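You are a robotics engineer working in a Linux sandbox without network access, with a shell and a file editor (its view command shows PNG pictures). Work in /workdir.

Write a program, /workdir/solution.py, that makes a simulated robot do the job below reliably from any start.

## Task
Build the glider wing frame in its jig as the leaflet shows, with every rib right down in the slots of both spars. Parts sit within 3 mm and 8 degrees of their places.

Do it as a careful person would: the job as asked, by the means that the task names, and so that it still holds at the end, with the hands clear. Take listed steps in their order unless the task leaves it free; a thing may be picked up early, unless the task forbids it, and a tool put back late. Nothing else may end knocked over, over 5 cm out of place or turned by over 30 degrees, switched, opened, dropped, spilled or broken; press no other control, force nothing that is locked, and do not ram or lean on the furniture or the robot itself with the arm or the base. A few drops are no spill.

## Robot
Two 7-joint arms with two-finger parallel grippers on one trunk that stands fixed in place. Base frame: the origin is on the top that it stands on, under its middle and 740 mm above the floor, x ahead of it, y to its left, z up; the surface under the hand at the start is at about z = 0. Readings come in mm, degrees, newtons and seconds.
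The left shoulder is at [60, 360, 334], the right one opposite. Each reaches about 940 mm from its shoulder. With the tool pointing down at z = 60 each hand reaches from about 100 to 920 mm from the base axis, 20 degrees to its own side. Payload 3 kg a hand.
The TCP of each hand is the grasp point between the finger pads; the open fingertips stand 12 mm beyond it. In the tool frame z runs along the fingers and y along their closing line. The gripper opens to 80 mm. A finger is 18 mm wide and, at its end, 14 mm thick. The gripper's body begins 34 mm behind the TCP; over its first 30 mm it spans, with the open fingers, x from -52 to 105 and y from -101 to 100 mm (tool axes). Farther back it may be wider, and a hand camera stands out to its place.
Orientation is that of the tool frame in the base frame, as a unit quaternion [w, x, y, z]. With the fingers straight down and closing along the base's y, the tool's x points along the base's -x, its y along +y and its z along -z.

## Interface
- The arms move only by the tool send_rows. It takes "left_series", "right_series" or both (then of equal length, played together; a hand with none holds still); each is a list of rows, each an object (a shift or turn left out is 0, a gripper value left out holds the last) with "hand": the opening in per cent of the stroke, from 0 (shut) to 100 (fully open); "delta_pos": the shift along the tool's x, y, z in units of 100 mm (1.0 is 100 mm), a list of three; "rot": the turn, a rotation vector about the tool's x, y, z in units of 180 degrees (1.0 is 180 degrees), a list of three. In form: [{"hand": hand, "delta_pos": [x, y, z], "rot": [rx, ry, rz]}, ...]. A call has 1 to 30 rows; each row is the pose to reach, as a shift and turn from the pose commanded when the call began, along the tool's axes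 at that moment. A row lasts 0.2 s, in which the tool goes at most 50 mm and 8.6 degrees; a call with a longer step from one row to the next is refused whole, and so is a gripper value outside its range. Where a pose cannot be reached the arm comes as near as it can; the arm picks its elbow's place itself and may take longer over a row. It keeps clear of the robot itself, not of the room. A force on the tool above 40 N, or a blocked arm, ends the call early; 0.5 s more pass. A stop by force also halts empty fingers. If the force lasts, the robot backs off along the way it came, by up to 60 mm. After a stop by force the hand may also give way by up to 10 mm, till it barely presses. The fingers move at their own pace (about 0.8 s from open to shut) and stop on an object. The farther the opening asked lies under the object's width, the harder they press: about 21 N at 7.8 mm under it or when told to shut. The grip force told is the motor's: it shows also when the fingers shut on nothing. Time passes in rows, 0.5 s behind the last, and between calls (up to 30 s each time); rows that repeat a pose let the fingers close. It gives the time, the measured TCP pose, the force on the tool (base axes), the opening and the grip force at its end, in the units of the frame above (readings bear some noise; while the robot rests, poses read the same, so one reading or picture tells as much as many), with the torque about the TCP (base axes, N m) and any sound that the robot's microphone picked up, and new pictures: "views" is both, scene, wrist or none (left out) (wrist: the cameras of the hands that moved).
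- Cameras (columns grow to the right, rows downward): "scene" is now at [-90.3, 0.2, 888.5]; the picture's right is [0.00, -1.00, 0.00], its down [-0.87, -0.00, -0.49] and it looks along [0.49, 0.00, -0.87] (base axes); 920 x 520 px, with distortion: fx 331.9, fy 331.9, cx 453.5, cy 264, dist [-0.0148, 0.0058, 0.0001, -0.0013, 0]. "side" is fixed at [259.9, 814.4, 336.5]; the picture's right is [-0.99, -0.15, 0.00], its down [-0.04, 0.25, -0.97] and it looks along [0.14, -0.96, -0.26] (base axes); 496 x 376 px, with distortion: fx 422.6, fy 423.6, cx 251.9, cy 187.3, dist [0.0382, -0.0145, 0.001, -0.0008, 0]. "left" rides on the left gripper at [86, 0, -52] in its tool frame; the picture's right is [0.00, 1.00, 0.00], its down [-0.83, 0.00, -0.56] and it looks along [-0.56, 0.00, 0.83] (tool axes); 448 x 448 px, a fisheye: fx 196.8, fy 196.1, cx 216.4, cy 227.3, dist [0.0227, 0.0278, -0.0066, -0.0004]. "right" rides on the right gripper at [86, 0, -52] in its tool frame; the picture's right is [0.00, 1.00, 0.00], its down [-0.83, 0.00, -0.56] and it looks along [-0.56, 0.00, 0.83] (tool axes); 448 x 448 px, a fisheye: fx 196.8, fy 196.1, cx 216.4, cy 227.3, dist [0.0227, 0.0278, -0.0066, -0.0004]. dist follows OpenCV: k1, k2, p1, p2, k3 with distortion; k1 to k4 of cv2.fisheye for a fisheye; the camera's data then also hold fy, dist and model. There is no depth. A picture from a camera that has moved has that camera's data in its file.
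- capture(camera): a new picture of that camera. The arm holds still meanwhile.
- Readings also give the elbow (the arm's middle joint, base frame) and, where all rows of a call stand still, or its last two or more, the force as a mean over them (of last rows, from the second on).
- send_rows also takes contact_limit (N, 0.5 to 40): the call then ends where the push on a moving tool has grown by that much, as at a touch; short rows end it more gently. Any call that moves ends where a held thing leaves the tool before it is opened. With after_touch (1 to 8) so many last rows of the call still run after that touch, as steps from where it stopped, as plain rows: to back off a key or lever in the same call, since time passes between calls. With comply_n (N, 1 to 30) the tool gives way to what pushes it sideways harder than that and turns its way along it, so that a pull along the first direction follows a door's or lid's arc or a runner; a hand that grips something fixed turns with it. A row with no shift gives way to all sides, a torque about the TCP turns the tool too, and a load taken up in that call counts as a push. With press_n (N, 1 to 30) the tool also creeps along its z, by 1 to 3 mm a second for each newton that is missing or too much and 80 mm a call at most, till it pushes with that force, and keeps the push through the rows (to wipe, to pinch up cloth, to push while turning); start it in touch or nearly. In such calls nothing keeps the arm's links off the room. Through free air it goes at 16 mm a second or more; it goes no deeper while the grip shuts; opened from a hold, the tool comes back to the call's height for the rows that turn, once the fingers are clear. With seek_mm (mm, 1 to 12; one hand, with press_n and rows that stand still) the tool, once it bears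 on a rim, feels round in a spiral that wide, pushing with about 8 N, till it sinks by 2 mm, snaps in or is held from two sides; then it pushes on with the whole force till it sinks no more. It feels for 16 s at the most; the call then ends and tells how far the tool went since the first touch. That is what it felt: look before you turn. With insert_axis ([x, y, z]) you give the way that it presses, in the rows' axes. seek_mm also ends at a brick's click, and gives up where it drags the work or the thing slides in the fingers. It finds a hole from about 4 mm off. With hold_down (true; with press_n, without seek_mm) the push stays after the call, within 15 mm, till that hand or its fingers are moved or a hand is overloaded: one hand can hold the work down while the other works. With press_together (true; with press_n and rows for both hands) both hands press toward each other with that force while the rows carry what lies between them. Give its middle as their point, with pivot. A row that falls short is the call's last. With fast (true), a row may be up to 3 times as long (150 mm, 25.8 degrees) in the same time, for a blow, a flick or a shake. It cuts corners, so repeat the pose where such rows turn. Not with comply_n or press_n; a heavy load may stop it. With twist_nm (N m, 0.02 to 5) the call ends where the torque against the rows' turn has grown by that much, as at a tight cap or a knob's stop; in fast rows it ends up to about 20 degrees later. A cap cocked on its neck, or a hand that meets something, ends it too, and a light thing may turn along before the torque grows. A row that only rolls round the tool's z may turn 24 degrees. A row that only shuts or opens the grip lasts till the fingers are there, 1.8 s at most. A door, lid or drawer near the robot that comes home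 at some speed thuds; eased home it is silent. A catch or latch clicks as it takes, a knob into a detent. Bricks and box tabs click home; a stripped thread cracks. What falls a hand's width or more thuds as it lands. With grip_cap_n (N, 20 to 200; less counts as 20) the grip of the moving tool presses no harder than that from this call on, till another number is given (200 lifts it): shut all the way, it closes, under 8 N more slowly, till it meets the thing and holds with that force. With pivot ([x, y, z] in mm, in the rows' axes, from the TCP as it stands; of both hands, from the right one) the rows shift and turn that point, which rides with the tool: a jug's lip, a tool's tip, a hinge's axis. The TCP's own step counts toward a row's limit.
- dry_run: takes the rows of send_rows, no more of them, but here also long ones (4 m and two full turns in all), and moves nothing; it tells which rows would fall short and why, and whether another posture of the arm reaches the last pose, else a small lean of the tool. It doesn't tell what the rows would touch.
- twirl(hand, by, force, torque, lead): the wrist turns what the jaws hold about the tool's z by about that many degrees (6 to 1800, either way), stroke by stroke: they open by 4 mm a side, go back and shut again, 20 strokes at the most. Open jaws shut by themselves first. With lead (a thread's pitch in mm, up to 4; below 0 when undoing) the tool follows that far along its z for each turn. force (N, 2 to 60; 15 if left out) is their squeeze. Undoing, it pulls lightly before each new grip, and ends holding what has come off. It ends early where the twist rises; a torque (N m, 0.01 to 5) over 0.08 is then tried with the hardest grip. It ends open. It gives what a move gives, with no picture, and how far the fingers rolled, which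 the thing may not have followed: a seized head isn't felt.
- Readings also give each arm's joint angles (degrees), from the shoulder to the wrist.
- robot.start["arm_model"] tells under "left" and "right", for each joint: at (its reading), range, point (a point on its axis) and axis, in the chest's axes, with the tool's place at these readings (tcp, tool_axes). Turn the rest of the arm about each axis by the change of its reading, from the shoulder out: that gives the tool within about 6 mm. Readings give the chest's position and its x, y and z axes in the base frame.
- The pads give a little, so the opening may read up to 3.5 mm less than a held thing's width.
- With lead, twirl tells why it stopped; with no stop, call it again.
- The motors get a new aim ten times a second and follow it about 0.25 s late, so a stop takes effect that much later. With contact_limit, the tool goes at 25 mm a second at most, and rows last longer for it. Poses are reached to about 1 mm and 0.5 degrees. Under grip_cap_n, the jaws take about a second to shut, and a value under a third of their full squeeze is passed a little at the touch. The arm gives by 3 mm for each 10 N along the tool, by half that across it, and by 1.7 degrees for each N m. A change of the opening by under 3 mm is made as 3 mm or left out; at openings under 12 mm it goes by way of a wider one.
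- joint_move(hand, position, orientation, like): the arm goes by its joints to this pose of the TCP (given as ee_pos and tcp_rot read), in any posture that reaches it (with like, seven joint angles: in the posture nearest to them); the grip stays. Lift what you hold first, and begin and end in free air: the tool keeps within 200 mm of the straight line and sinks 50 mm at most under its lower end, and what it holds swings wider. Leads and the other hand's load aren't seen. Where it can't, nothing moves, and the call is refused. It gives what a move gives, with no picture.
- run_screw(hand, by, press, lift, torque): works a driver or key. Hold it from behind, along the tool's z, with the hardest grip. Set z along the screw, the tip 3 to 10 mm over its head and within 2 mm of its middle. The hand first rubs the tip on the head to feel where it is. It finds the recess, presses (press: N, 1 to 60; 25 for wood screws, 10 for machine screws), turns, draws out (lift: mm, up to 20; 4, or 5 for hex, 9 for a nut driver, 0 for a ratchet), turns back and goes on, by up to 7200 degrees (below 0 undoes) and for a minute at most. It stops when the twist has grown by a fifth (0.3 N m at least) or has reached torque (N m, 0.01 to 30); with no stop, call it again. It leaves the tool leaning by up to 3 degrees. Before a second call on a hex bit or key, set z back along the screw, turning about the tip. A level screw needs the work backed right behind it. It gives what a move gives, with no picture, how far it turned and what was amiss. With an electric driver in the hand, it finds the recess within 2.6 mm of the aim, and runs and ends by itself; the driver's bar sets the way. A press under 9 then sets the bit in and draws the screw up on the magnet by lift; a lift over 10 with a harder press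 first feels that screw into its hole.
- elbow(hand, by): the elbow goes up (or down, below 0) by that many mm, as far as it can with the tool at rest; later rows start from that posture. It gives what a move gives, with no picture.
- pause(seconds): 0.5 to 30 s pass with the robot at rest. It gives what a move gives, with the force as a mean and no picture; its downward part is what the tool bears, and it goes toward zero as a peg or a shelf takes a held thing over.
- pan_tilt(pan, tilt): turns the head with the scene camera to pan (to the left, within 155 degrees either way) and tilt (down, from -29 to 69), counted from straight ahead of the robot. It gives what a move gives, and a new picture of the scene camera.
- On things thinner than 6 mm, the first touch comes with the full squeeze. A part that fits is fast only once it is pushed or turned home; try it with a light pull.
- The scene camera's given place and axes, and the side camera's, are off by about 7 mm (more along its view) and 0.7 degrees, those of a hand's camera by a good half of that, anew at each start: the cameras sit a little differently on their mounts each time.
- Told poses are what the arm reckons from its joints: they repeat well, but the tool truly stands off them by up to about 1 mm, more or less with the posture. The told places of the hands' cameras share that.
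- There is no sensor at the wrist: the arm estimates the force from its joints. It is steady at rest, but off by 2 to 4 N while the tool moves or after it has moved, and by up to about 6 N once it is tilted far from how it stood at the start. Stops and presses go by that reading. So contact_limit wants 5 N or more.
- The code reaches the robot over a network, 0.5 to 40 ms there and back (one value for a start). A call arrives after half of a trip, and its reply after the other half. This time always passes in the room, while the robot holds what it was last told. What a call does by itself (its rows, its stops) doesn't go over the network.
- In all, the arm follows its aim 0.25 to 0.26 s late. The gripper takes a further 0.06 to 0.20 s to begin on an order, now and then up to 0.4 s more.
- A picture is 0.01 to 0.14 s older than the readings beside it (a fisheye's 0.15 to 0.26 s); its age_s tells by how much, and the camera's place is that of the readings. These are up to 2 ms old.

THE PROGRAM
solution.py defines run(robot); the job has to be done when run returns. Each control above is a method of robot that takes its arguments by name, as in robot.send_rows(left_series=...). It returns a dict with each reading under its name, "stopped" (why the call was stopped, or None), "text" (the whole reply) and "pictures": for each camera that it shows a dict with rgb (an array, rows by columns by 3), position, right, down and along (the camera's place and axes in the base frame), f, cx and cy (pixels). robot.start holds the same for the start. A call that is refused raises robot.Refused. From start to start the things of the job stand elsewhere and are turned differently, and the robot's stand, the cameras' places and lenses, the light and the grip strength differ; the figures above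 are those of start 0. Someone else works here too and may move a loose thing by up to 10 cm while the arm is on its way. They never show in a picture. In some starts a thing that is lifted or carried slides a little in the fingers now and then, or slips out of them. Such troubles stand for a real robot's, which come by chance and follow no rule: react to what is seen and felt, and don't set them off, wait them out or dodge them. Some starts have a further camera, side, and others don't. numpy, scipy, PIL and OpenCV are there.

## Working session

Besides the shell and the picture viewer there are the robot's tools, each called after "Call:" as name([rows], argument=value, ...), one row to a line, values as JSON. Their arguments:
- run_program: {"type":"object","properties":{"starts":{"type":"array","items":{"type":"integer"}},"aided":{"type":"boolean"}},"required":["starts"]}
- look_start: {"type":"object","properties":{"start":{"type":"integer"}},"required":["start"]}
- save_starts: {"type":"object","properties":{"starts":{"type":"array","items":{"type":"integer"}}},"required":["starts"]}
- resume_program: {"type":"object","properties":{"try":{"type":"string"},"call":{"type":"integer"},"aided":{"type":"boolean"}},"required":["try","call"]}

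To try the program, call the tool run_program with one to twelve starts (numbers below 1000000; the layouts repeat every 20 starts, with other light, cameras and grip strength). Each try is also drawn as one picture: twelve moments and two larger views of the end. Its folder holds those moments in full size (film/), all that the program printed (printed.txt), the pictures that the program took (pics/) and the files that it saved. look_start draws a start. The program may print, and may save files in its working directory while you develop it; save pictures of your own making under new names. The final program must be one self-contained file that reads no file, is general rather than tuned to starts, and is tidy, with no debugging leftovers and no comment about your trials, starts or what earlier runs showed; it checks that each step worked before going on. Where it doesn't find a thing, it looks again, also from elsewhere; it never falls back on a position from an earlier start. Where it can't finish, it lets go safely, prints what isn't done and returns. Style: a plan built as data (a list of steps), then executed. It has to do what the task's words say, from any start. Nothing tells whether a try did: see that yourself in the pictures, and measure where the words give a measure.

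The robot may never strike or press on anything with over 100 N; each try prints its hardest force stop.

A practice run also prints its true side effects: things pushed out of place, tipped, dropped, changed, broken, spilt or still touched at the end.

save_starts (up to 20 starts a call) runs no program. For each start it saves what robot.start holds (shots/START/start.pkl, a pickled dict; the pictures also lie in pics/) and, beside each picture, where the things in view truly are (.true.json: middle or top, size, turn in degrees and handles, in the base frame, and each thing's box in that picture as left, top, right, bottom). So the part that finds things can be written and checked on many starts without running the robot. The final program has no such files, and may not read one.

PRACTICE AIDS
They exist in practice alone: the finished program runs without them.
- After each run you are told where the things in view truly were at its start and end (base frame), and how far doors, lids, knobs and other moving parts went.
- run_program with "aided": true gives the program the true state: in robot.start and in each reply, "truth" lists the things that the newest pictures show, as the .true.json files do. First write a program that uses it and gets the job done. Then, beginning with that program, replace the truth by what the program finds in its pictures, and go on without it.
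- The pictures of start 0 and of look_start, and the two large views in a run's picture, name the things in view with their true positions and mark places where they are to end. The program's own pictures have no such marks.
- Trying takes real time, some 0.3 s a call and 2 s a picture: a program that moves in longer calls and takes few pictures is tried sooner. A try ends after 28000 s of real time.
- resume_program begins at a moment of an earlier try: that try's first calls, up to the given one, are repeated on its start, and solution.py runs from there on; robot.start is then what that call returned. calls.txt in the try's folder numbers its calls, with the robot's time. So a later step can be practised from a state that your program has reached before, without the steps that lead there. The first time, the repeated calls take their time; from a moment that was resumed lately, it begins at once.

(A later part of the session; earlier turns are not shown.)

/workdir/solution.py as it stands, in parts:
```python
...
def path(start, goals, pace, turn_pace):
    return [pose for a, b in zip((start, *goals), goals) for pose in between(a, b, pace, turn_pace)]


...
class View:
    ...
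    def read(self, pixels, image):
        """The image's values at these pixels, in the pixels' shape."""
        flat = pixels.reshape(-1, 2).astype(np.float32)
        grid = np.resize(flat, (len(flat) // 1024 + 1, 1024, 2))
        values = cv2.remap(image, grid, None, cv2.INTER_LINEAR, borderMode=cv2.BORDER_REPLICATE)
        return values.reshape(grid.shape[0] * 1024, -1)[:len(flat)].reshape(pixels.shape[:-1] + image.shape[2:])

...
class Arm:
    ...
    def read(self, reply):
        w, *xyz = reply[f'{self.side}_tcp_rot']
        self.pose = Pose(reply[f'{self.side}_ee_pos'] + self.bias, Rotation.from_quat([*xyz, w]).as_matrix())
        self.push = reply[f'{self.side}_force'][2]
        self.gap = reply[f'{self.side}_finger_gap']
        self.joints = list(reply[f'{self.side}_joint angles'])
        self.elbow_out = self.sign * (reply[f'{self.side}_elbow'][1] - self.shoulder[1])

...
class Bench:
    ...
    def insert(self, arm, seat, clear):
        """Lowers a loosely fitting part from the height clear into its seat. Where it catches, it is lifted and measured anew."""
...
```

Call:
run_program(starts=[80,81,82,83,84,85])

```text
start 80: the program ran to its end; ended at 1050 s after 800 calls; force stops 0; side effects: none; picture: runs/096_start80/film.png
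truly, at the start (base frame, mm): main spar middle [521.0, -55.0, 20.0], turned -90.0 degrees; rear spar middle [485.0, -55.0, 17.0], turned -90.0 degrees; wing rib middle [367.0, 290.0, 22.0], turned -90.0 degrees; wing rib middle [375.0, 245.0, 24.0], turned -90.0 degrees; wing rib middle [371.0, 200.0, 23.0], turned -90.0 degrees; wing rib middle [371.0, -310.0, 23.0], turned -90.0 degrees; wing rib middle [367.0, -355.0, 22.0], turned -90.0 degrees; wing rib middle [375.0, -400.0, 24.0], turned -90.0 degrees; carbon tube middle [449.0, -55.0, 14.0], turned -90.0 degrees; servo saddle middle [614.0, -389.0, 20.0], turned -166.0 degrees; leaflet middle [649.0, -70.0, 133.0], turned -90.0 degrees; balsa carton middle [500.0, 420.0, 30.0], turned 0.0 degrees; film carton middle [500.0, -530.0, 30.0], turned -180.0 degrees
truly, at the end (base frame, mm): main spar middle [255.0, -55.0, 19.0], turned -90.0 degrees; rear spar middle [317.0, -55.0, 16.0], turned -90.0 degrees; wing rib middle [287.0, -205.0, 23.0], turned -90.0 degrees; wing rib middle [295.0, -85.0, 25.0], turned -90.0 degrees; wing rib middle [291.0, -145.0, 24.0], turned -90.0 degrees; wing rib middle [291.0, 35.0, 24.0], turned -90.0 degrees; wing rib middle [287.0, 95.0, 23.0], turned -90.0 degrees; wing rib middle [295.0, -25.0, 25.0], turned -90.0 degrees; carbon tube middle [277.0, -55.0, 32.0], turned -90.0 degrees; servo saddle middle [318.0, -56.0, 29.0], turned -90.0 degrees; film carton middle [500.0, -530.0, 30.0], turned -180.0 degrees; balsa carton middle [500.0, 420.0, 30.0], turned 0.0 degrees; leaflet middle [649.0, -70.0, 133.0], turned -90.0 degrees; clip-in motor middle [524.0, 666.0, 35.0], turned -90.0 degrees
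The wing frame is built.

start 81: the program ran to its end; ended at 1855 s after 1540 calls; force stops 4, the hardest at 67 N; side effects: none; picture: runs/096_start81/film.png
truly, at the start (base frame, mm): main spar middle [521.0, -55.0, 20.0], turned -90.0 degrees; rear spar middle [485.0, -55.0, 17.0], turned -90.0 degrees; wing rib middle [367.0, 290.0, 22.0], turned -90.0 degrees; wing rib middle [375.0, 245.0, 24.0], turned -90.0 degrees; wing rib middle [371.0, 200.0, 23.0], turned -90.0 degrees; wing rib middle [371.0, -310.0, 23.0], turned -90.0 degrees; wing rib middle [367.0, -355.0, 22.0], turned -90.0 degrees; wing rib middle [375.0, -400.0, 24.0], turned -90.0 degrees; carbon tube middle [430.0, -68.0, 4.0], turned -90.0 degrees; servo saddle middle [642.0, -339.0, 20.0], turned 123.0 degrees; balsa carton middle [500.0, 420.0, 30.0], turned 0.0 degrees; film carton middle [500.0, -530.0, 30.0], turned -180.0 degrees; leaflet middle [650.0, -47.0, 133.0], turned -91.0 degrees
truly, at the end (base frame, mm): main spar middle [255.0, -55.0, 19.0], turned -90.0 degrees; rear spar middle [317.0, -55.0, 16.0], turned -90.0 degrees; wing rib middle [287.0, -205.0, 23.0], turned -90.0 degrees; wing rib middle [295.0, -85.0, 25.0], turned -90.0 degrees; wing rib middle [291.0, -145.0, 24.0], turned -90.0 degrees; wing rib middle [291.0, 35.0, 24.0], turned -90.0 degrees; wing rib middle [287.0, 95.0, 23.0], turned -90.0 degrees; wing rib middle [295.0, -25.0, 25.0], turned -90.0 degrees; carbon tube middle [277.0, -55.0, 32.0], turned -90.0 degrees; servo saddle middle [318.0, -55.0, 29.0], turned 90.0 degrees; film carton middle [500.0, -530.0, 30.0], turned -180.0 degrees; balsa carton middle [500.0, 420.0, 30.0], turned 0.0 degrees; leaflet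 middle [650.0, -47.0, 133.0], turned -91.0 degrees; clip-in motor middle [524.0, 666.0, 35.0], turned -90.0 degrees
right white rib into both spars: the white rib stands 8.8 mm high at the main spar and 5.8 mm at the rear one
right white rib into both spars: the white rib stands 9.1 mm high at the main spar and 6.3 mm at the rear one
right white rib into both spars: the white rib stands 9.2 mm high at the main spar and 6.4 mm at the rear one
The wing frame is built.

start 82: the program ran to its end; ended at 1595 s after 1216 calls; force stops 2, the hardest at 71 N; side effects: none; picture: runs/096_start82/film.png
truly, at the start (base frame, mm): main spar middle [521.0, -105.0, 20.0], turned -90.0 degrees; rear spar middle [485.0, -105.0, 17.0], turned -90.0 degrees; wing rib middle [367.0, 240.0, 22.0], turned -90.0 degrees; wing rib middle [375.0, 195.0, 24.0], turned -90.0 degrees; wing rib middle [371.0, 150.0, 23.0], turned -90.0 degrees; wing rib middle [371.0, -360.0, 23.0], turned -90.0 degrees; wing rib middle [367.0, -405.0, 22.0], turned -90.0 degrees; wing rib middle [375.0, -450.0, 24.0], turned -90.0 degrees; carbon tube middle [449.0, -105.0, 14.0], turned -90.0 degrees; servo saddle middle [582.0, -460.0, 20.0], turned -132.0 degrees; leaflet middle [644.0, -97.0, 133.0], turned -91.0 degrees; balsa carton middle [500.0, 370.0, 30.0], turned 0.0 degrees
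truly, at the end (base frame, mm): main spar middle [255.0, -105.0, 19.0], turned -90.0 degrees; rear spar middle [317.0, -105.0, 16.0], turned -90.0 degrees; wing rib middle [287.0, -255.0, 23.0], turned -90.0 degrees; wing rib middle [295.0, -135.0, 25.0], turned -90.0 degrees; wing rib middle [291.0, -195.0, 24.0], turned -90.0 degrees; wing rib middle [291.0, -15.0, 24.0], turned -90.0 degrees; wing rib middle [287.0, 45.0, 23.0], turned -90.0 degrees; wing rib middle [295.0, -75.0, 25.0], turned -90.0 degrees; carbon tube middle [277.0, -107.0, 32.0], turned -90.0 degrees; servo saddle middle [318.0, -105.0, 29.0], turned -90.0 degrees; film carton middle [500.0, -580.0, 30.0], turned -180.0 degrees; balsa carton middle [500.0, 370.0, 30.0], turned 0.0 degrees; leaflet middle [644.0, -97.0, 133.0], turned -91.0 degrees; clip-in motor middle [524.0, 616.0, 35.0], turned -90.0 degrees
left white rib into both spars: the white rib stands 3.7 mm high at the main spar and 2.4 mm at the rear one
left white rib into both spars: the white rib stands 3.3 mm high at the main spar and 2.2 mm at the rear one
left white rib into both spars: the white rib stands 2.7 mm high at the main spar and 2.4 mm at the rear one
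left white rib into both spars: the white rib stands 3.0 mm high at the main spar and 2.3 mm at the rear one
The wing frame is built.

start 83: the program ran to its end; ended at 1178 s after 904 calls; force stops 0; side effects: none; picture: runs/096_start83/film.png
truly, at the start (base frame, mm): main spar middle [521.0, -55.0, 20.0], turned -90.0 degrees; rear spar middle [485.0, -55.0, 17.0], turned -90.0 degrees; wing rib middle [367.0, 290.0, 22.0], turned -90.0 degrees; wing rib middle [375.0, 245.0, 24.0], turned -90.0 degrees; wing rib middle [371.0, 200.0, 23.0], turned -90.0 degrees; wing rib middle [371.0, -310.0, 23.0], turned -90.0 degrees; wing rib middle [367.0, -355.0, 22.0], turned -90.0 degrees; wing rib middle [375.0, -400.0, 24.0], turned -90.0 degrees; carbon tube middle [449.0, -55.0, 14.0], turned -90.0 degrees; servo saddle middle [651.0, -336.0, 20.0], turned 78.0 degrees; balsa carton middle [500.0, 420.0, 30.0], turned 0.0 degrees; leaflet middle [644.0, -28.0, 133.0], turned -92.0 degrees; film carton middle [500.0, -530.0, 30.0], turned -180.0 degrees
truly, at the end (base frame, mm): main spar middle [255.0, -55.0, 19.0], turned -90.0 degrees; rear spar middle [317.0, -55.0, 16.0], turned -90.0 degrees; wing rib middle [287.0, -205.0, 23.0], turned -90.0 degrees; wing rib middle [295.0, -85.0, 25.0], turned -90.0 degrees; wing rib middle [291.0, -145.0, 24.0], turned -90.0 degrees; wing rib middle [291.0, 35.0, 24.0], turned -90.0 degrees; wing rib middle [287.0, 95.0, 23.0], turned -90.0 degrees; wing rib middle [295.0, -25.0, 25.0], turned -90.0 degrees; carbon tube middle [278.0, -55.0, 32.0], turned -90.0 degrees; servo saddle middle [317.0, -54.0, 29.0], turned 90.0 degrees; film carton middle [500.0, -530.0, 30.0], turned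 -180.0 degrees; balsa carton middle [500.0, 420.0, 30.0], turned 0.0 degrees; leaflet middle [644.0, -28.0, 133.0], turned -92.0 degrees; clip-in motor middle [524.0, 666.0, 35.0], turned -90.0 degrees
The wing frame is built.

start 84: the program ran to its end; ended at 1333 s after 996 calls; force stops 0; side effects: none; picture: runs/096_start84/film.png
truly, at the start (base frame, mm): main spar middle [521.0, -55.0, 20.0], turned -90.0 degrees; rear spar middle [485.0, -55.0, 17.0], turned -90.0 degrees; wing rib middle [367.0, 290.0, 22.0], turned -90.0 degrees; wing rib middle [375.0, 245.0, 24.0], turned -90.0 degrees; wing rib middle [371.0, 200.0, 23.0], turned -90.0 degrees; wing rib middle [371.0, -310.0, 23.0], turned -90.0 degrees; wing rib middle [367.0, -355.0, 22.0], turned -90.0 degrees; wing rib middle [375.0, -400.0, 24.0], turned -90.0 degrees; carbon tube middle [449.0, -55.0, 14.0], turned -90.0 degrees; servo saddle middle [674.0, -320.0, 20.0], turned 94.0 degrees; balsa carton middle [500.0, 420.0, 30.0], turned 0.0 degrees; leaflet middle [645.0, -64.0, 133.0], turned -88.0 degrees; film carton middle [500.0, -530.0, 30.0], turned -180.0 degrees; clip-in motor middle [524.0, 666.0, 35.0], turned -90.0 degrees
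truly, at the end (base frame, mm): main spar middle [255.0, -55.0, 19.0], turned -90.0 degrees; rear spar middle [317.0, -55.0, 16.0], turned -90.0 degrees; wing rib middle [287.0, -205.0, 23.0], turned -90.0 degrees; wing rib middle [295.0, -84.0, 25.0], turned -90.0 degrees; wing rib middle [291.0, -144.0, 24.0], turned -90.0 degrees; wing rib middle [291.0, 35.0, 24.0], turned -90.0 degrees; wing rib middle [287.0, 95.0, 23.0], turned -90.0 degrees; wing rib middle [295.0, -24.0, 25.0], turned -90.0 degrees; carbon tube middle [277.0, -54.0, 32.0], turned -90.0 degrees; servo saddle middle [318.0, -55.0, 29.0], turned 90.0 degrees; film carton middle [500.0, -530.0, 30.0], turned -180.0 degrees; balsa carton middle [500.0, 420.0, 30.0], turned 0.0 degrees; leaflet middle [645.0, -64.0, 133.0], turned -88.0 degrees; clip-in motor middle [524.0, 666.0, 35.0], turned -90.0 degrees
rear spar into the jig: the rear spar has slipped out of the fingers
servo saddle astride the rear spar: the servo saddle does not go into its seat
The wing frame is built.

start 85: the program ran to its end; ended at 1115 s after 858 calls; force stops 0; side effects: none; picture: runs/096_start85/film.png
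truly, at the start (base frame, mm): main spar middle [521.0, -55.0, 20.0], turned -90.0 degrees; rear spar middle [485.0, -55.0, 17.0], turned -90.0 degrees; wing rib middle [367.0, 290.0, 22.0], turned -90.0 degrees; wing rib middle [375.0, 245.0, 24.0], turned -90.0 degrees; wing rib middle [371.0, 200.0, 23.0], turned -90.0 degrees; wing rib middle [371.0, -310.0, 23.0], turned -90.0 degrees; wing rib middle [367.0, -355.0, 22.0], turned -90.0 degrees; wing rib middle [375.0, -400.0, 24.0], turned -90.0 degrees; carbon tube middle [449.0, -55.0, 14.0], turned -90.0 degrees; servo saddle middle [674.0, -344.0, 20.0], turned -62.0 degrees; balsa carton middle [500.0, 420.0, 30.0], turned 0.0 degrees; leaflet middle [642.0, -67.0, 133.0], turned -89.0 degrees; film carton middle [500.0, -530.0, 30.0], turned 180.0 degrees
truly, at the end (base frame, mm): main spar middle [255.0, -55.0, 19.0], turned -90.0 degrees; rear spar middle [317.0, -55.0, 16.0], turned -90.0 degrees; wing rib middle [287.0, -206.0, 23.0], turned -90.0 degrees; wing rib middle [295.0, -85.0, 25.0], turned -90.0 degrees; wing rib middle [291.0, -146.0, 24.0], turned -90.0 degrees; wing rib middle [291.0, 35.0, 24.0], turned -90.0 degrees; wing rib middle [287.0, 94.0, 23.0], turned -90.0 degrees; wing rib middle [295.0, -26.0, 25.0], turned -90.0 degrees; carbon tube middle [278.0, -56.0, 32.0], turned -90.0 degrees; servo saddle middle [318.0, -56.0, 29.0], turned -90.0 degrees; film carton middle [500.0, -530.0, 30.0], turned 180.0 degrees; balsa carton middle [500.0, 420.0, 30.0], turned 0.0 degrees; leaflet middle [642.0, -67.0, 133.0], turned -89.0 degrees; clip-in motor middle [525.0, 666.0, 35.0], turned -90.0 degrees
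The wing frame is built.
```

```bash
cd /workdir && ls runs/096_start81; grep -n -iE "stop|force" runs/096_start81/calls.txt | head -20 | cut -c1-250; grep -n -iE "stop|force" runs/096_start82/calls.txt | head | cut -c1-250; sed -n 400,404p runs/096_start82/calls.txt | cut -c1-400
```

```text
calls.txt
film
film.png
pics
printed.txt
solution.py
400 535.8 s send_rows
401 536.7 s send_rows
402 537.6 s send_rows
403 538.5 s send_rows
404 539.4 s send_rows
```

View /workdir/runs/096_start82/film.png

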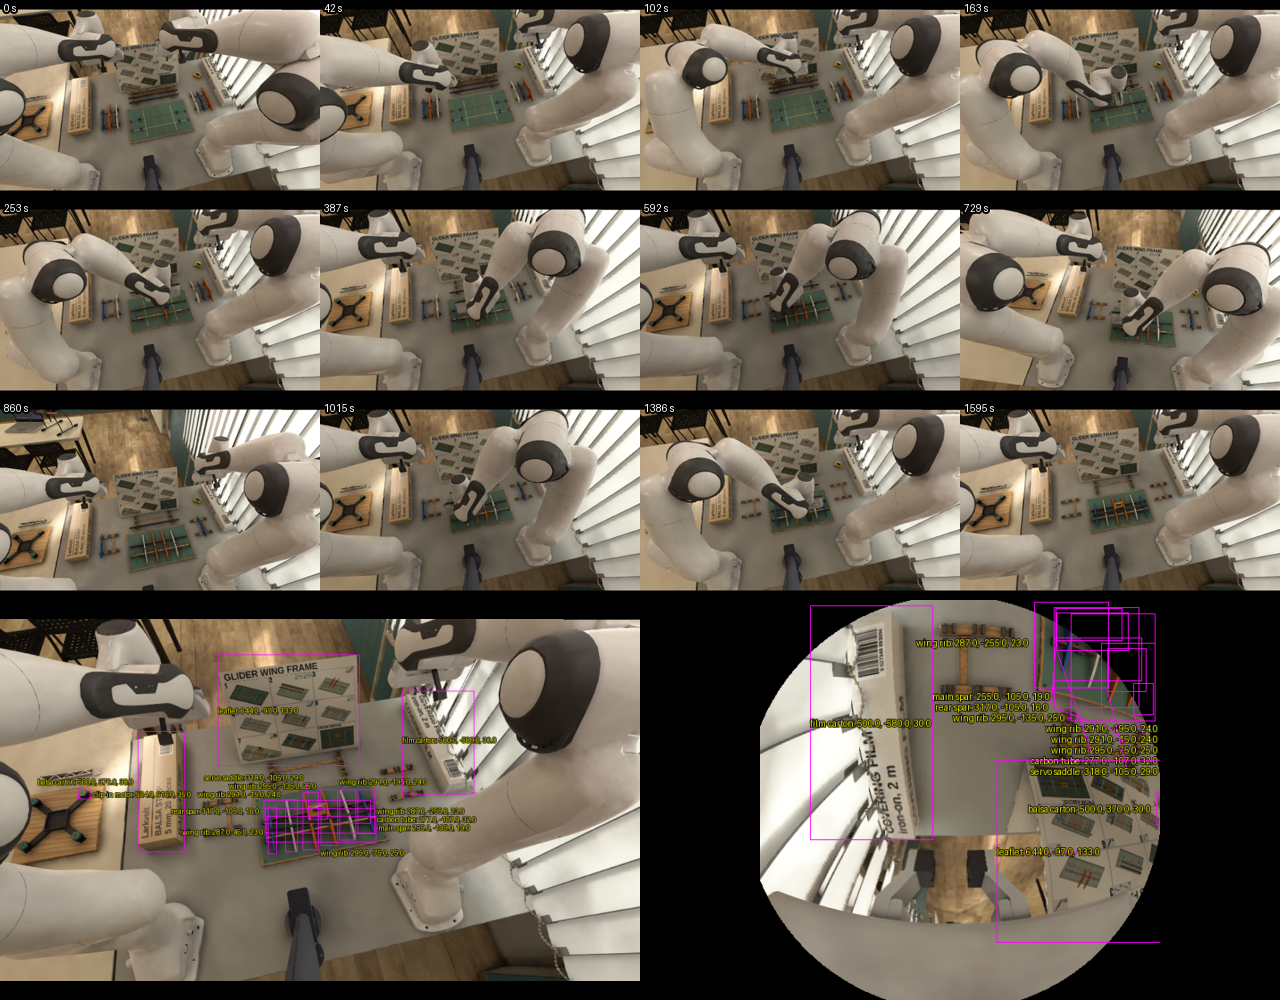

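Call:
run_program(starts=[86,87,88,89,90,91])

```text
start 86: the program ran to its end; ended at 1234 s after 936 calls; force stops 0; side effects: none; picture: runs/097_start86/film.png
truly, at the start (base frame, mm): main spar middle [521.0, -55.0, 20.0], turned -90.0 degrees; rear spar middle [485.0, -55.0, 17.0], turned -90.0 degrees; wing rib middle [367.0, 290.0, 22.0], turned -90.0 degrees; wing rib middle [375.0, 245.0, 24.0], turned -90.0 degrees; wing rib middle [371.0, 200.0, 23.0], turned -90.0 degrees; wing rib middle [371.0, -310.0, 23.0], turned -90.0 degrees; wing rib middle [367.0, -355.0, 22.0], turned -90.0 degrees; wing rib middle [375.0, -400.0, 24.0], turned -90.0 degrees; carbon tube middle [449.0, -55.0, 14.0], turned -90.0 degrees; servo saddle middle [548.0, -368.0, 20.0], turned 46.0 degrees; leaflet middle [652.0, -93.0, 133.0], turned -91.0 degrees; balsa carton middle [500.0, 420.0, 30.0], turned 0.0 degrees; film carton middle [500.0, -530.0, 30.0], turned -180.0 degrees
truly, at the end (base frame, mm): main spar middle [255.0, -55.0, 19.0], turned -90.0 degrees; rear spar middle [317.0, -55.0, 16.0], turned -90.0 degrees; wing rib middle [287.0, -206.0, 23.0], turned -90.0 degrees; wing rib middle [295.0, -85.0, 25.0], turned -90.0 degrees; wing rib middle [291.0, -145.0, 24.0], turned -90.0 degrees; wing rib middle [291.0, 35.0, 24.0], turned -90.0 degrees; wing rib middle [287.0, 94.0, 23.0], turned -90.0 degrees; wing rib middle [295.0, -25.0, 25.0], turned -90.0 degrees; carbon tube middle [277.0, -55.0, 32.0], turned -90.0 degrees; servo saddle middle [317.0, -55.0, 29.0], turned 90.0 degrees; balsa carton middle [500.0, 420.0, 30.0], turned 0.0 degrees; film carton middle [500.0, -530.0, 30.0], turned -180.0 degrees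; leaflet middle [652.0, -93.0, 133.0], turned -91.0 degrees; clip-in motor middle [524.0, 666.0, 35.0], turned -90.0 degrees
right white rib into both spars: the white rib has slipped out of the fingers
The wing frame is built.

start 87: the program ran to its end; ended at 1137 s after 906 calls; force stops 1, the hardest at 40 N; side effects: none; picture: runs/097_start87/film.png
truly, at the start (base frame, mm): main spar middle [521.0, -55.0, 20.0], turned -90.0 degrees; rear spar middle [485.0, -55.0, 17.0], turned -90.0 degrees; wing rib middle [367.0, 290.0, 22.0], turned -90.0 degrees; wing rib middle [375.0, 245.0, 24.0], turned -90.0 degrees; wing rib middle [371.0, 200.0, 23.0], turned -90.0 degrees; wing rib middle [371.0, -310.0, 23.0], turned -90.0 degrees; wing rib middle [367.0, -355.0, 22.0], turned -90.0 degrees; wing rib middle [375.0, -400.0, 24.0], turned -90.0 degrees; carbon tube middle [449.0, -55.0, 14.0], turned -90.0 degrees; servo saddle middle [548.0, -330.0, 20.0], turned 124.0 degrees; leaflet middle [639.0, -59.0, 133.0], turned -89.0 degrees; balsa carton middle [500.0, 420.0, 30.0], turned 0.0 degrees; film carton middle [500.0, -530.0, 30.0], turned -180.0 degrees
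truly, at the end (base frame, mm): main spar middle [255.0, -55.0, 19.0], turned -90.0 degrees; rear spar middle [317.0, -55.0, 16.0], turned -90.0 degrees; wing rib middle [287.0, -205.0, 23.0], turned -90.0 degrees; wing rib middle [295.0, -85.0, 25.0], turned -90.0 degrees; wing rib middle [291.0, -145.0, 24.0], turned -90.0 degrees; wing rib middle [291.0, 36.0, 24.0], turned -90.0 degrees; wing rib middle [287.0, 95.0, 23.0], turned -90.0 degrees; wing rib middle [295.0, -25.0, 25.0], turned -90.0 degrees; carbon tube middle [278.0, -55.0, 32.0], turned -90.0 degrees; servo saddle middle [318.0, -56.0, 29.0], turned -90.0 degrees; film carton middle [500.0, -530.0, 30.0], turned -180.0 degrees; balsa carton middle [500.0, 420.0, 30.0], turned 0.0 degrees; leaflet middle [639.0, -59.0, 133.0], turned -89.0 degrees; clip-in motor middle [524.0, 666.0, 35.0], turned -90.0 degrees
The wing frame is built.

start 88: the program ran to its end; ended at 1456 s after 1098 calls; force stops 1, the hardest at 40 N; side effects: none; picture: runs/097_start88/film.png
truly, at the start (base frame, mm): main spar middle [521.0, -105.0, 20.0], turned -90.0 degrees; rear spar middle [485.0, -105.0, 17.0], turned -90.0 degrees; wing rib middle [367.0, 240.0, 22.0], turned -90.0 degrees; wing rib middle [375.0, 195.0, 24.0], turned -90.0 degrees; wing rib middle [371.0, 150.0, 23.0], turned -90.0 degrees; wing rib middle [371.0, -360.0, 23.0], turned -90.0 degrees; wing rib middle [367.0, -405.0, 22.0], turned -90.0 degrees; wing rib middle [375.0, -450.0, 24.0], turned -90.0 degrees; carbon tube middle [449.0, -105.0, 14.0], turned -90.0 degrees; servo saddle middle [624.0, -375.0, 20.0], turned -41.0 degrees; leaflet middle [637.0, -95.0, 133.0], turned -91.0 degrees; film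 carton middle [500.0, -580.0, 30.0], turned 180.0 degrees; balsa carton middle [500.0, 370.0, 30.0], turned 0.0 degrees
truly, at the end (base frame, mm): main spar middle [255.0, -106.0, 19.0], turned -90.0 degrees; rear spar middle [317.0, -106.0, 16.0], turned -90.0 degrees; wing rib middle [287.0, -256.0, 23.0], turned -90.0 degrees; wing rib middle [295.0, -136.0, 25.0], turned -90.0 degrees; wing rib middle [291.0, -196.0, 24.0], turned -90.0 degrees; wing rib middle [291.0, -16.0, 24.0], turned -90.0 degrees; wing rib middle [287.0, 44.0, 23.0], turned -90.0 degrees; wing rib middle [295.0, -76.0, 25.0], turned -90.0 degrees; carbon tube middle [277.0, -105.0, 32.0], turned -90.0 degrees; servo saddle middle [318.0, -106.0, 29.0], turned -90.0 degrees; film carton middle [500.0, -580.0, 30.0], turned 180.0 degrees; balsa carton middle [500.0, 370.0, 30.0], turned 0.0 degrees; leaflet middle [637.0, -95.0, 133.0], turned -91.0 degrees; clip-in motor middle [524.0, 616.0, 35.0], turned -90.0 degrees
left white rib into both spars: the white rib stands 3.3 mm high at the main spar and 2.1 mm at the rear one
left white rib into both spars: the white rib stands 2.9 mm high at the main spar and 2.0 mm at the rear one
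left white rib into both spars: the white rib stands 2.5 mm high at the main spar and 2.2 mm at the rear one
The wing frame is built.

start 89: the program ran to its end; ended at 1068 s after 813 calls; force stops 1, the hardest at 40 N; side effects: none; picture: runs/097_start89/film.png
truly, at the start (base frame, mm): main spar middle [521.0, -55.0, 20.0], turned -90.0 degrees; rear spar middle [485.0, -55.0, 17.0], turned -90.0 degrees; wing rib middle [367.0, 290.0, 22.0], turned -90.0 degrees; wing rib middle [375.0, 245.0, 24.0], turned -90.0 degrees; wing rib middle [371.0, 200.0, 23.0], turned -90.0 degrees; wing rib middle [371.0, -310.0, 23.0], turned -90.0 degrees; wing rib middle [367.0, -355.0, 22.0], turned -90.0 degrees; wing rib middle [375.0, -400.0, 24.0], turned -90.0 degrees; carbon tube middle [449.0, -55.0, 14.0], turned -90.0 degrees; servo saddle middle [610.0, -389.0, 20.0], turned -179.0 degrees; balsa carton middle [500.0, 420.0, 30.0], turned 0.0 degrees; leaflet middle [647.0, -55.0, 133.0], turned -90.0 degrees; film carton middle [500.0, -530.0, 30.0], turned -180.0 degrees
truly, at the end (base frame, mm): main spar middle [255.0, -55.0, 19.0], turned -90.0 degrees; rear spar middle [317.0, -55.0, 16.0], turned -90.0 degrees; wing rib middle [287.0, -205.0, 23.0], turned -90.0 degrees; wing rib middle [295.0, -85.0, 25.0], turned -90.0 degrees; wing rib middle [291.0, -145.0, 24.0], turned -90.0 degrees; wing rib middle [291.0, 35.0, 24.0], turned -90.0 degrees; wing rib middle [287.0, 95.0, 23.0], turned -90.0 degrees; wing rib middle [295.0, -25.0, 25.0], turned -90.0 degrees; carbon tube middle [277.0, -55.0, 32.0], turned -90.0 degrees; servo saddle middle [317.0, -55.0, 29.0], turned -90.0 degrees; balsa carton middle [500.0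, 420.0, 30.0], turned 0.0 degrees; film carton middle [500.0, -530.0, 30.0], turned -180.0 degrees; leaflet middle [647.0, -55.0, 133.0], turned -90.0 degrees; clip-in motor middle [524.0, 666.0, 35.0], turned -90.0 degrees
right white rib into both spars: the white rib has slipped out of the fingers
The wing frame is built.

start 90: the program ran to its end; ended at 1098 s after 813 calls; force stops 0; side effects: none; picture: runs/097_start90/film.png
truly, at the start (base frame, mm): main spar middle [521.0, -55.0, 20.0], turned -90.0 degrees; rear spar middle [485.0, -55.0, 17.0], turned -90.0 degrees; wing rib middle [367.0, 290.0, 22.0], turned -90.0 degrees; wing rib middle [375.0, 245.0, 24.0], turned -90.0 degrees; wing rib middle [371.0, 200.0, 23.0], turned -90.0 degrees; wing rib middle [371.0, -310.0, 23.0], turned -90.0 degrees; wing rib middle [367.0, -355.0, 22.0], turned -90.0 degrees; wing rib middle [375.0, -400.0, 24.0], turned -90.0 degrees; carbon tube middle [449.0, -55.0, 14.0], turned -90.0 degrees; servo saddle middle [674.0, -316.0, 20.0], turned 159.0 degrees; leaflet middle [641.0, -30.0, 133.0], turned -90.0 degrees; balsa carton middle [500.0, 420.0, 30.0], turned 0.0 degrees; film carton middle [500.0, -530.0, 30.0], turned -180.0 degrees
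truly, at the end (base frame, mm): main spar middle [256.0, -55.0, 19.0], turned -90.0 degrees; rear spar middle [317.0, -55.0, 16.0], turned -90.0 degrees; wing rib middle [287.0, -205.0, 23.0], turned -90.0 degrees; wing rib middle [295.0, -85.0, 25.0], turned -90.0 degrees; wing rib middle [291.0, -145.0, 24.0], turned -90.0 degrees; wing rib middle [291.0, 36.0, 24.0], turned -90.0 degrees; wing rib middle [287.0, 95.0, 23.0], turned -90.0 degrees; wing rib middle [295.0, -25.0, 25.0], turned -90.0 degrees; carbon tube middle [278.0, -54.0, 32.0], turned -90.0 degrees; servo saddle middle [318.0, -54.0, 29.0], turned 90.0 degrees; film carton middle [500.0, -530.0, 30.0], turned -180.0 degrees; balsa carton middle [500.0, 420.0, 30.0], turned 0.0 degrees; leaflet middle [641.0, -30.0, 133.0], turned -90.0 degrees; clip-in motor middle [524.0, 666.0, 35.0], turned -90.0 degrees
The wing frame is built.

start 91: the program ran to its end; ended at 1113 s after 871 calls; force stops 1, the hardest at 40 N; side effects: none; picture: runs/097_start91/film.png
truly, at the start (base frame, mm): main spar middle [521.0, -55.0, 20.0], turned -90.0 degrees; rear spar middle [485.0, -55.0, 17.0], turned -90.0 degrees; wing rib middle [367.0, 290.0, 22.0], turned -90.0 degrees; wing rib middle [375.0, 245.0, 24.0], turned -90.0 degrees; wing rib middle [371.0, 200.0, 23.0], turned -90.0 degrees; wing rib middle [371.0, -310.0, 23.0], turned -90.0 degrees; wing rib middle [367.0, -355.0, 22.0], turned -90.0 degrees; wing rib middle [375.0, -400.0, 24.0], turned -90.0 degrees; carbon tube middle [441.0, -55.0, 14.0], turned -94.0 degrees; servo saddle middle [626.0, -336.0, 20.0], turned -71.0 degrees; leaflet middle [651.0, -62.0, 133.0], turned -90.0 degrees; balsa carton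 middle [500.0, 420.0, 30.0], turned 0.0 degrees; film carton middle [500.0, -530.0, 30.0], turned -180.0 degrees
truly, at the end (base frame, mm): main spar middle [255.0, -55.0, 19.0], turned -90.0 degrees; rear spar middle [317.0, -55.0, 16.0], turned -90.0 degrees; wing rib middle [287.0, -205.0, 23.0], turned -90.0 degrees; wing rib middle [295.0, -85.0, 25.0], turned -90.0 degrees; wing rib middle [291.0, -145.0, 24.0], turned -90.0 degrees; wing rib middle [291.0, 35.0, 24.0], turned -89.0 degrees; wing rib middle [287.0, 95.0, 23.0], turned -90.0 degrees; wing rib middle [295.0, -25.0, 25.0], turned -90.0 degrees; carbon tube middle [277.0, -55.0, 32.0], turned -90.0 degrees; servo saddle middle [318.0, -54.0, 29.0], turned -90.0 degrees; balsa carton middle [500.0, 420.0, 30.0], turned 0.0 degrees; film carton middle [500.0, -530.0, 30.0], turned -180.0 degrees; leaflet middle [651.0, -62.0, 133.0], turned -90.0 degrees; clip-in motor middle [524.0, 666.0, 35.0], turned -90.0 degrees
The wing frame is built.
```

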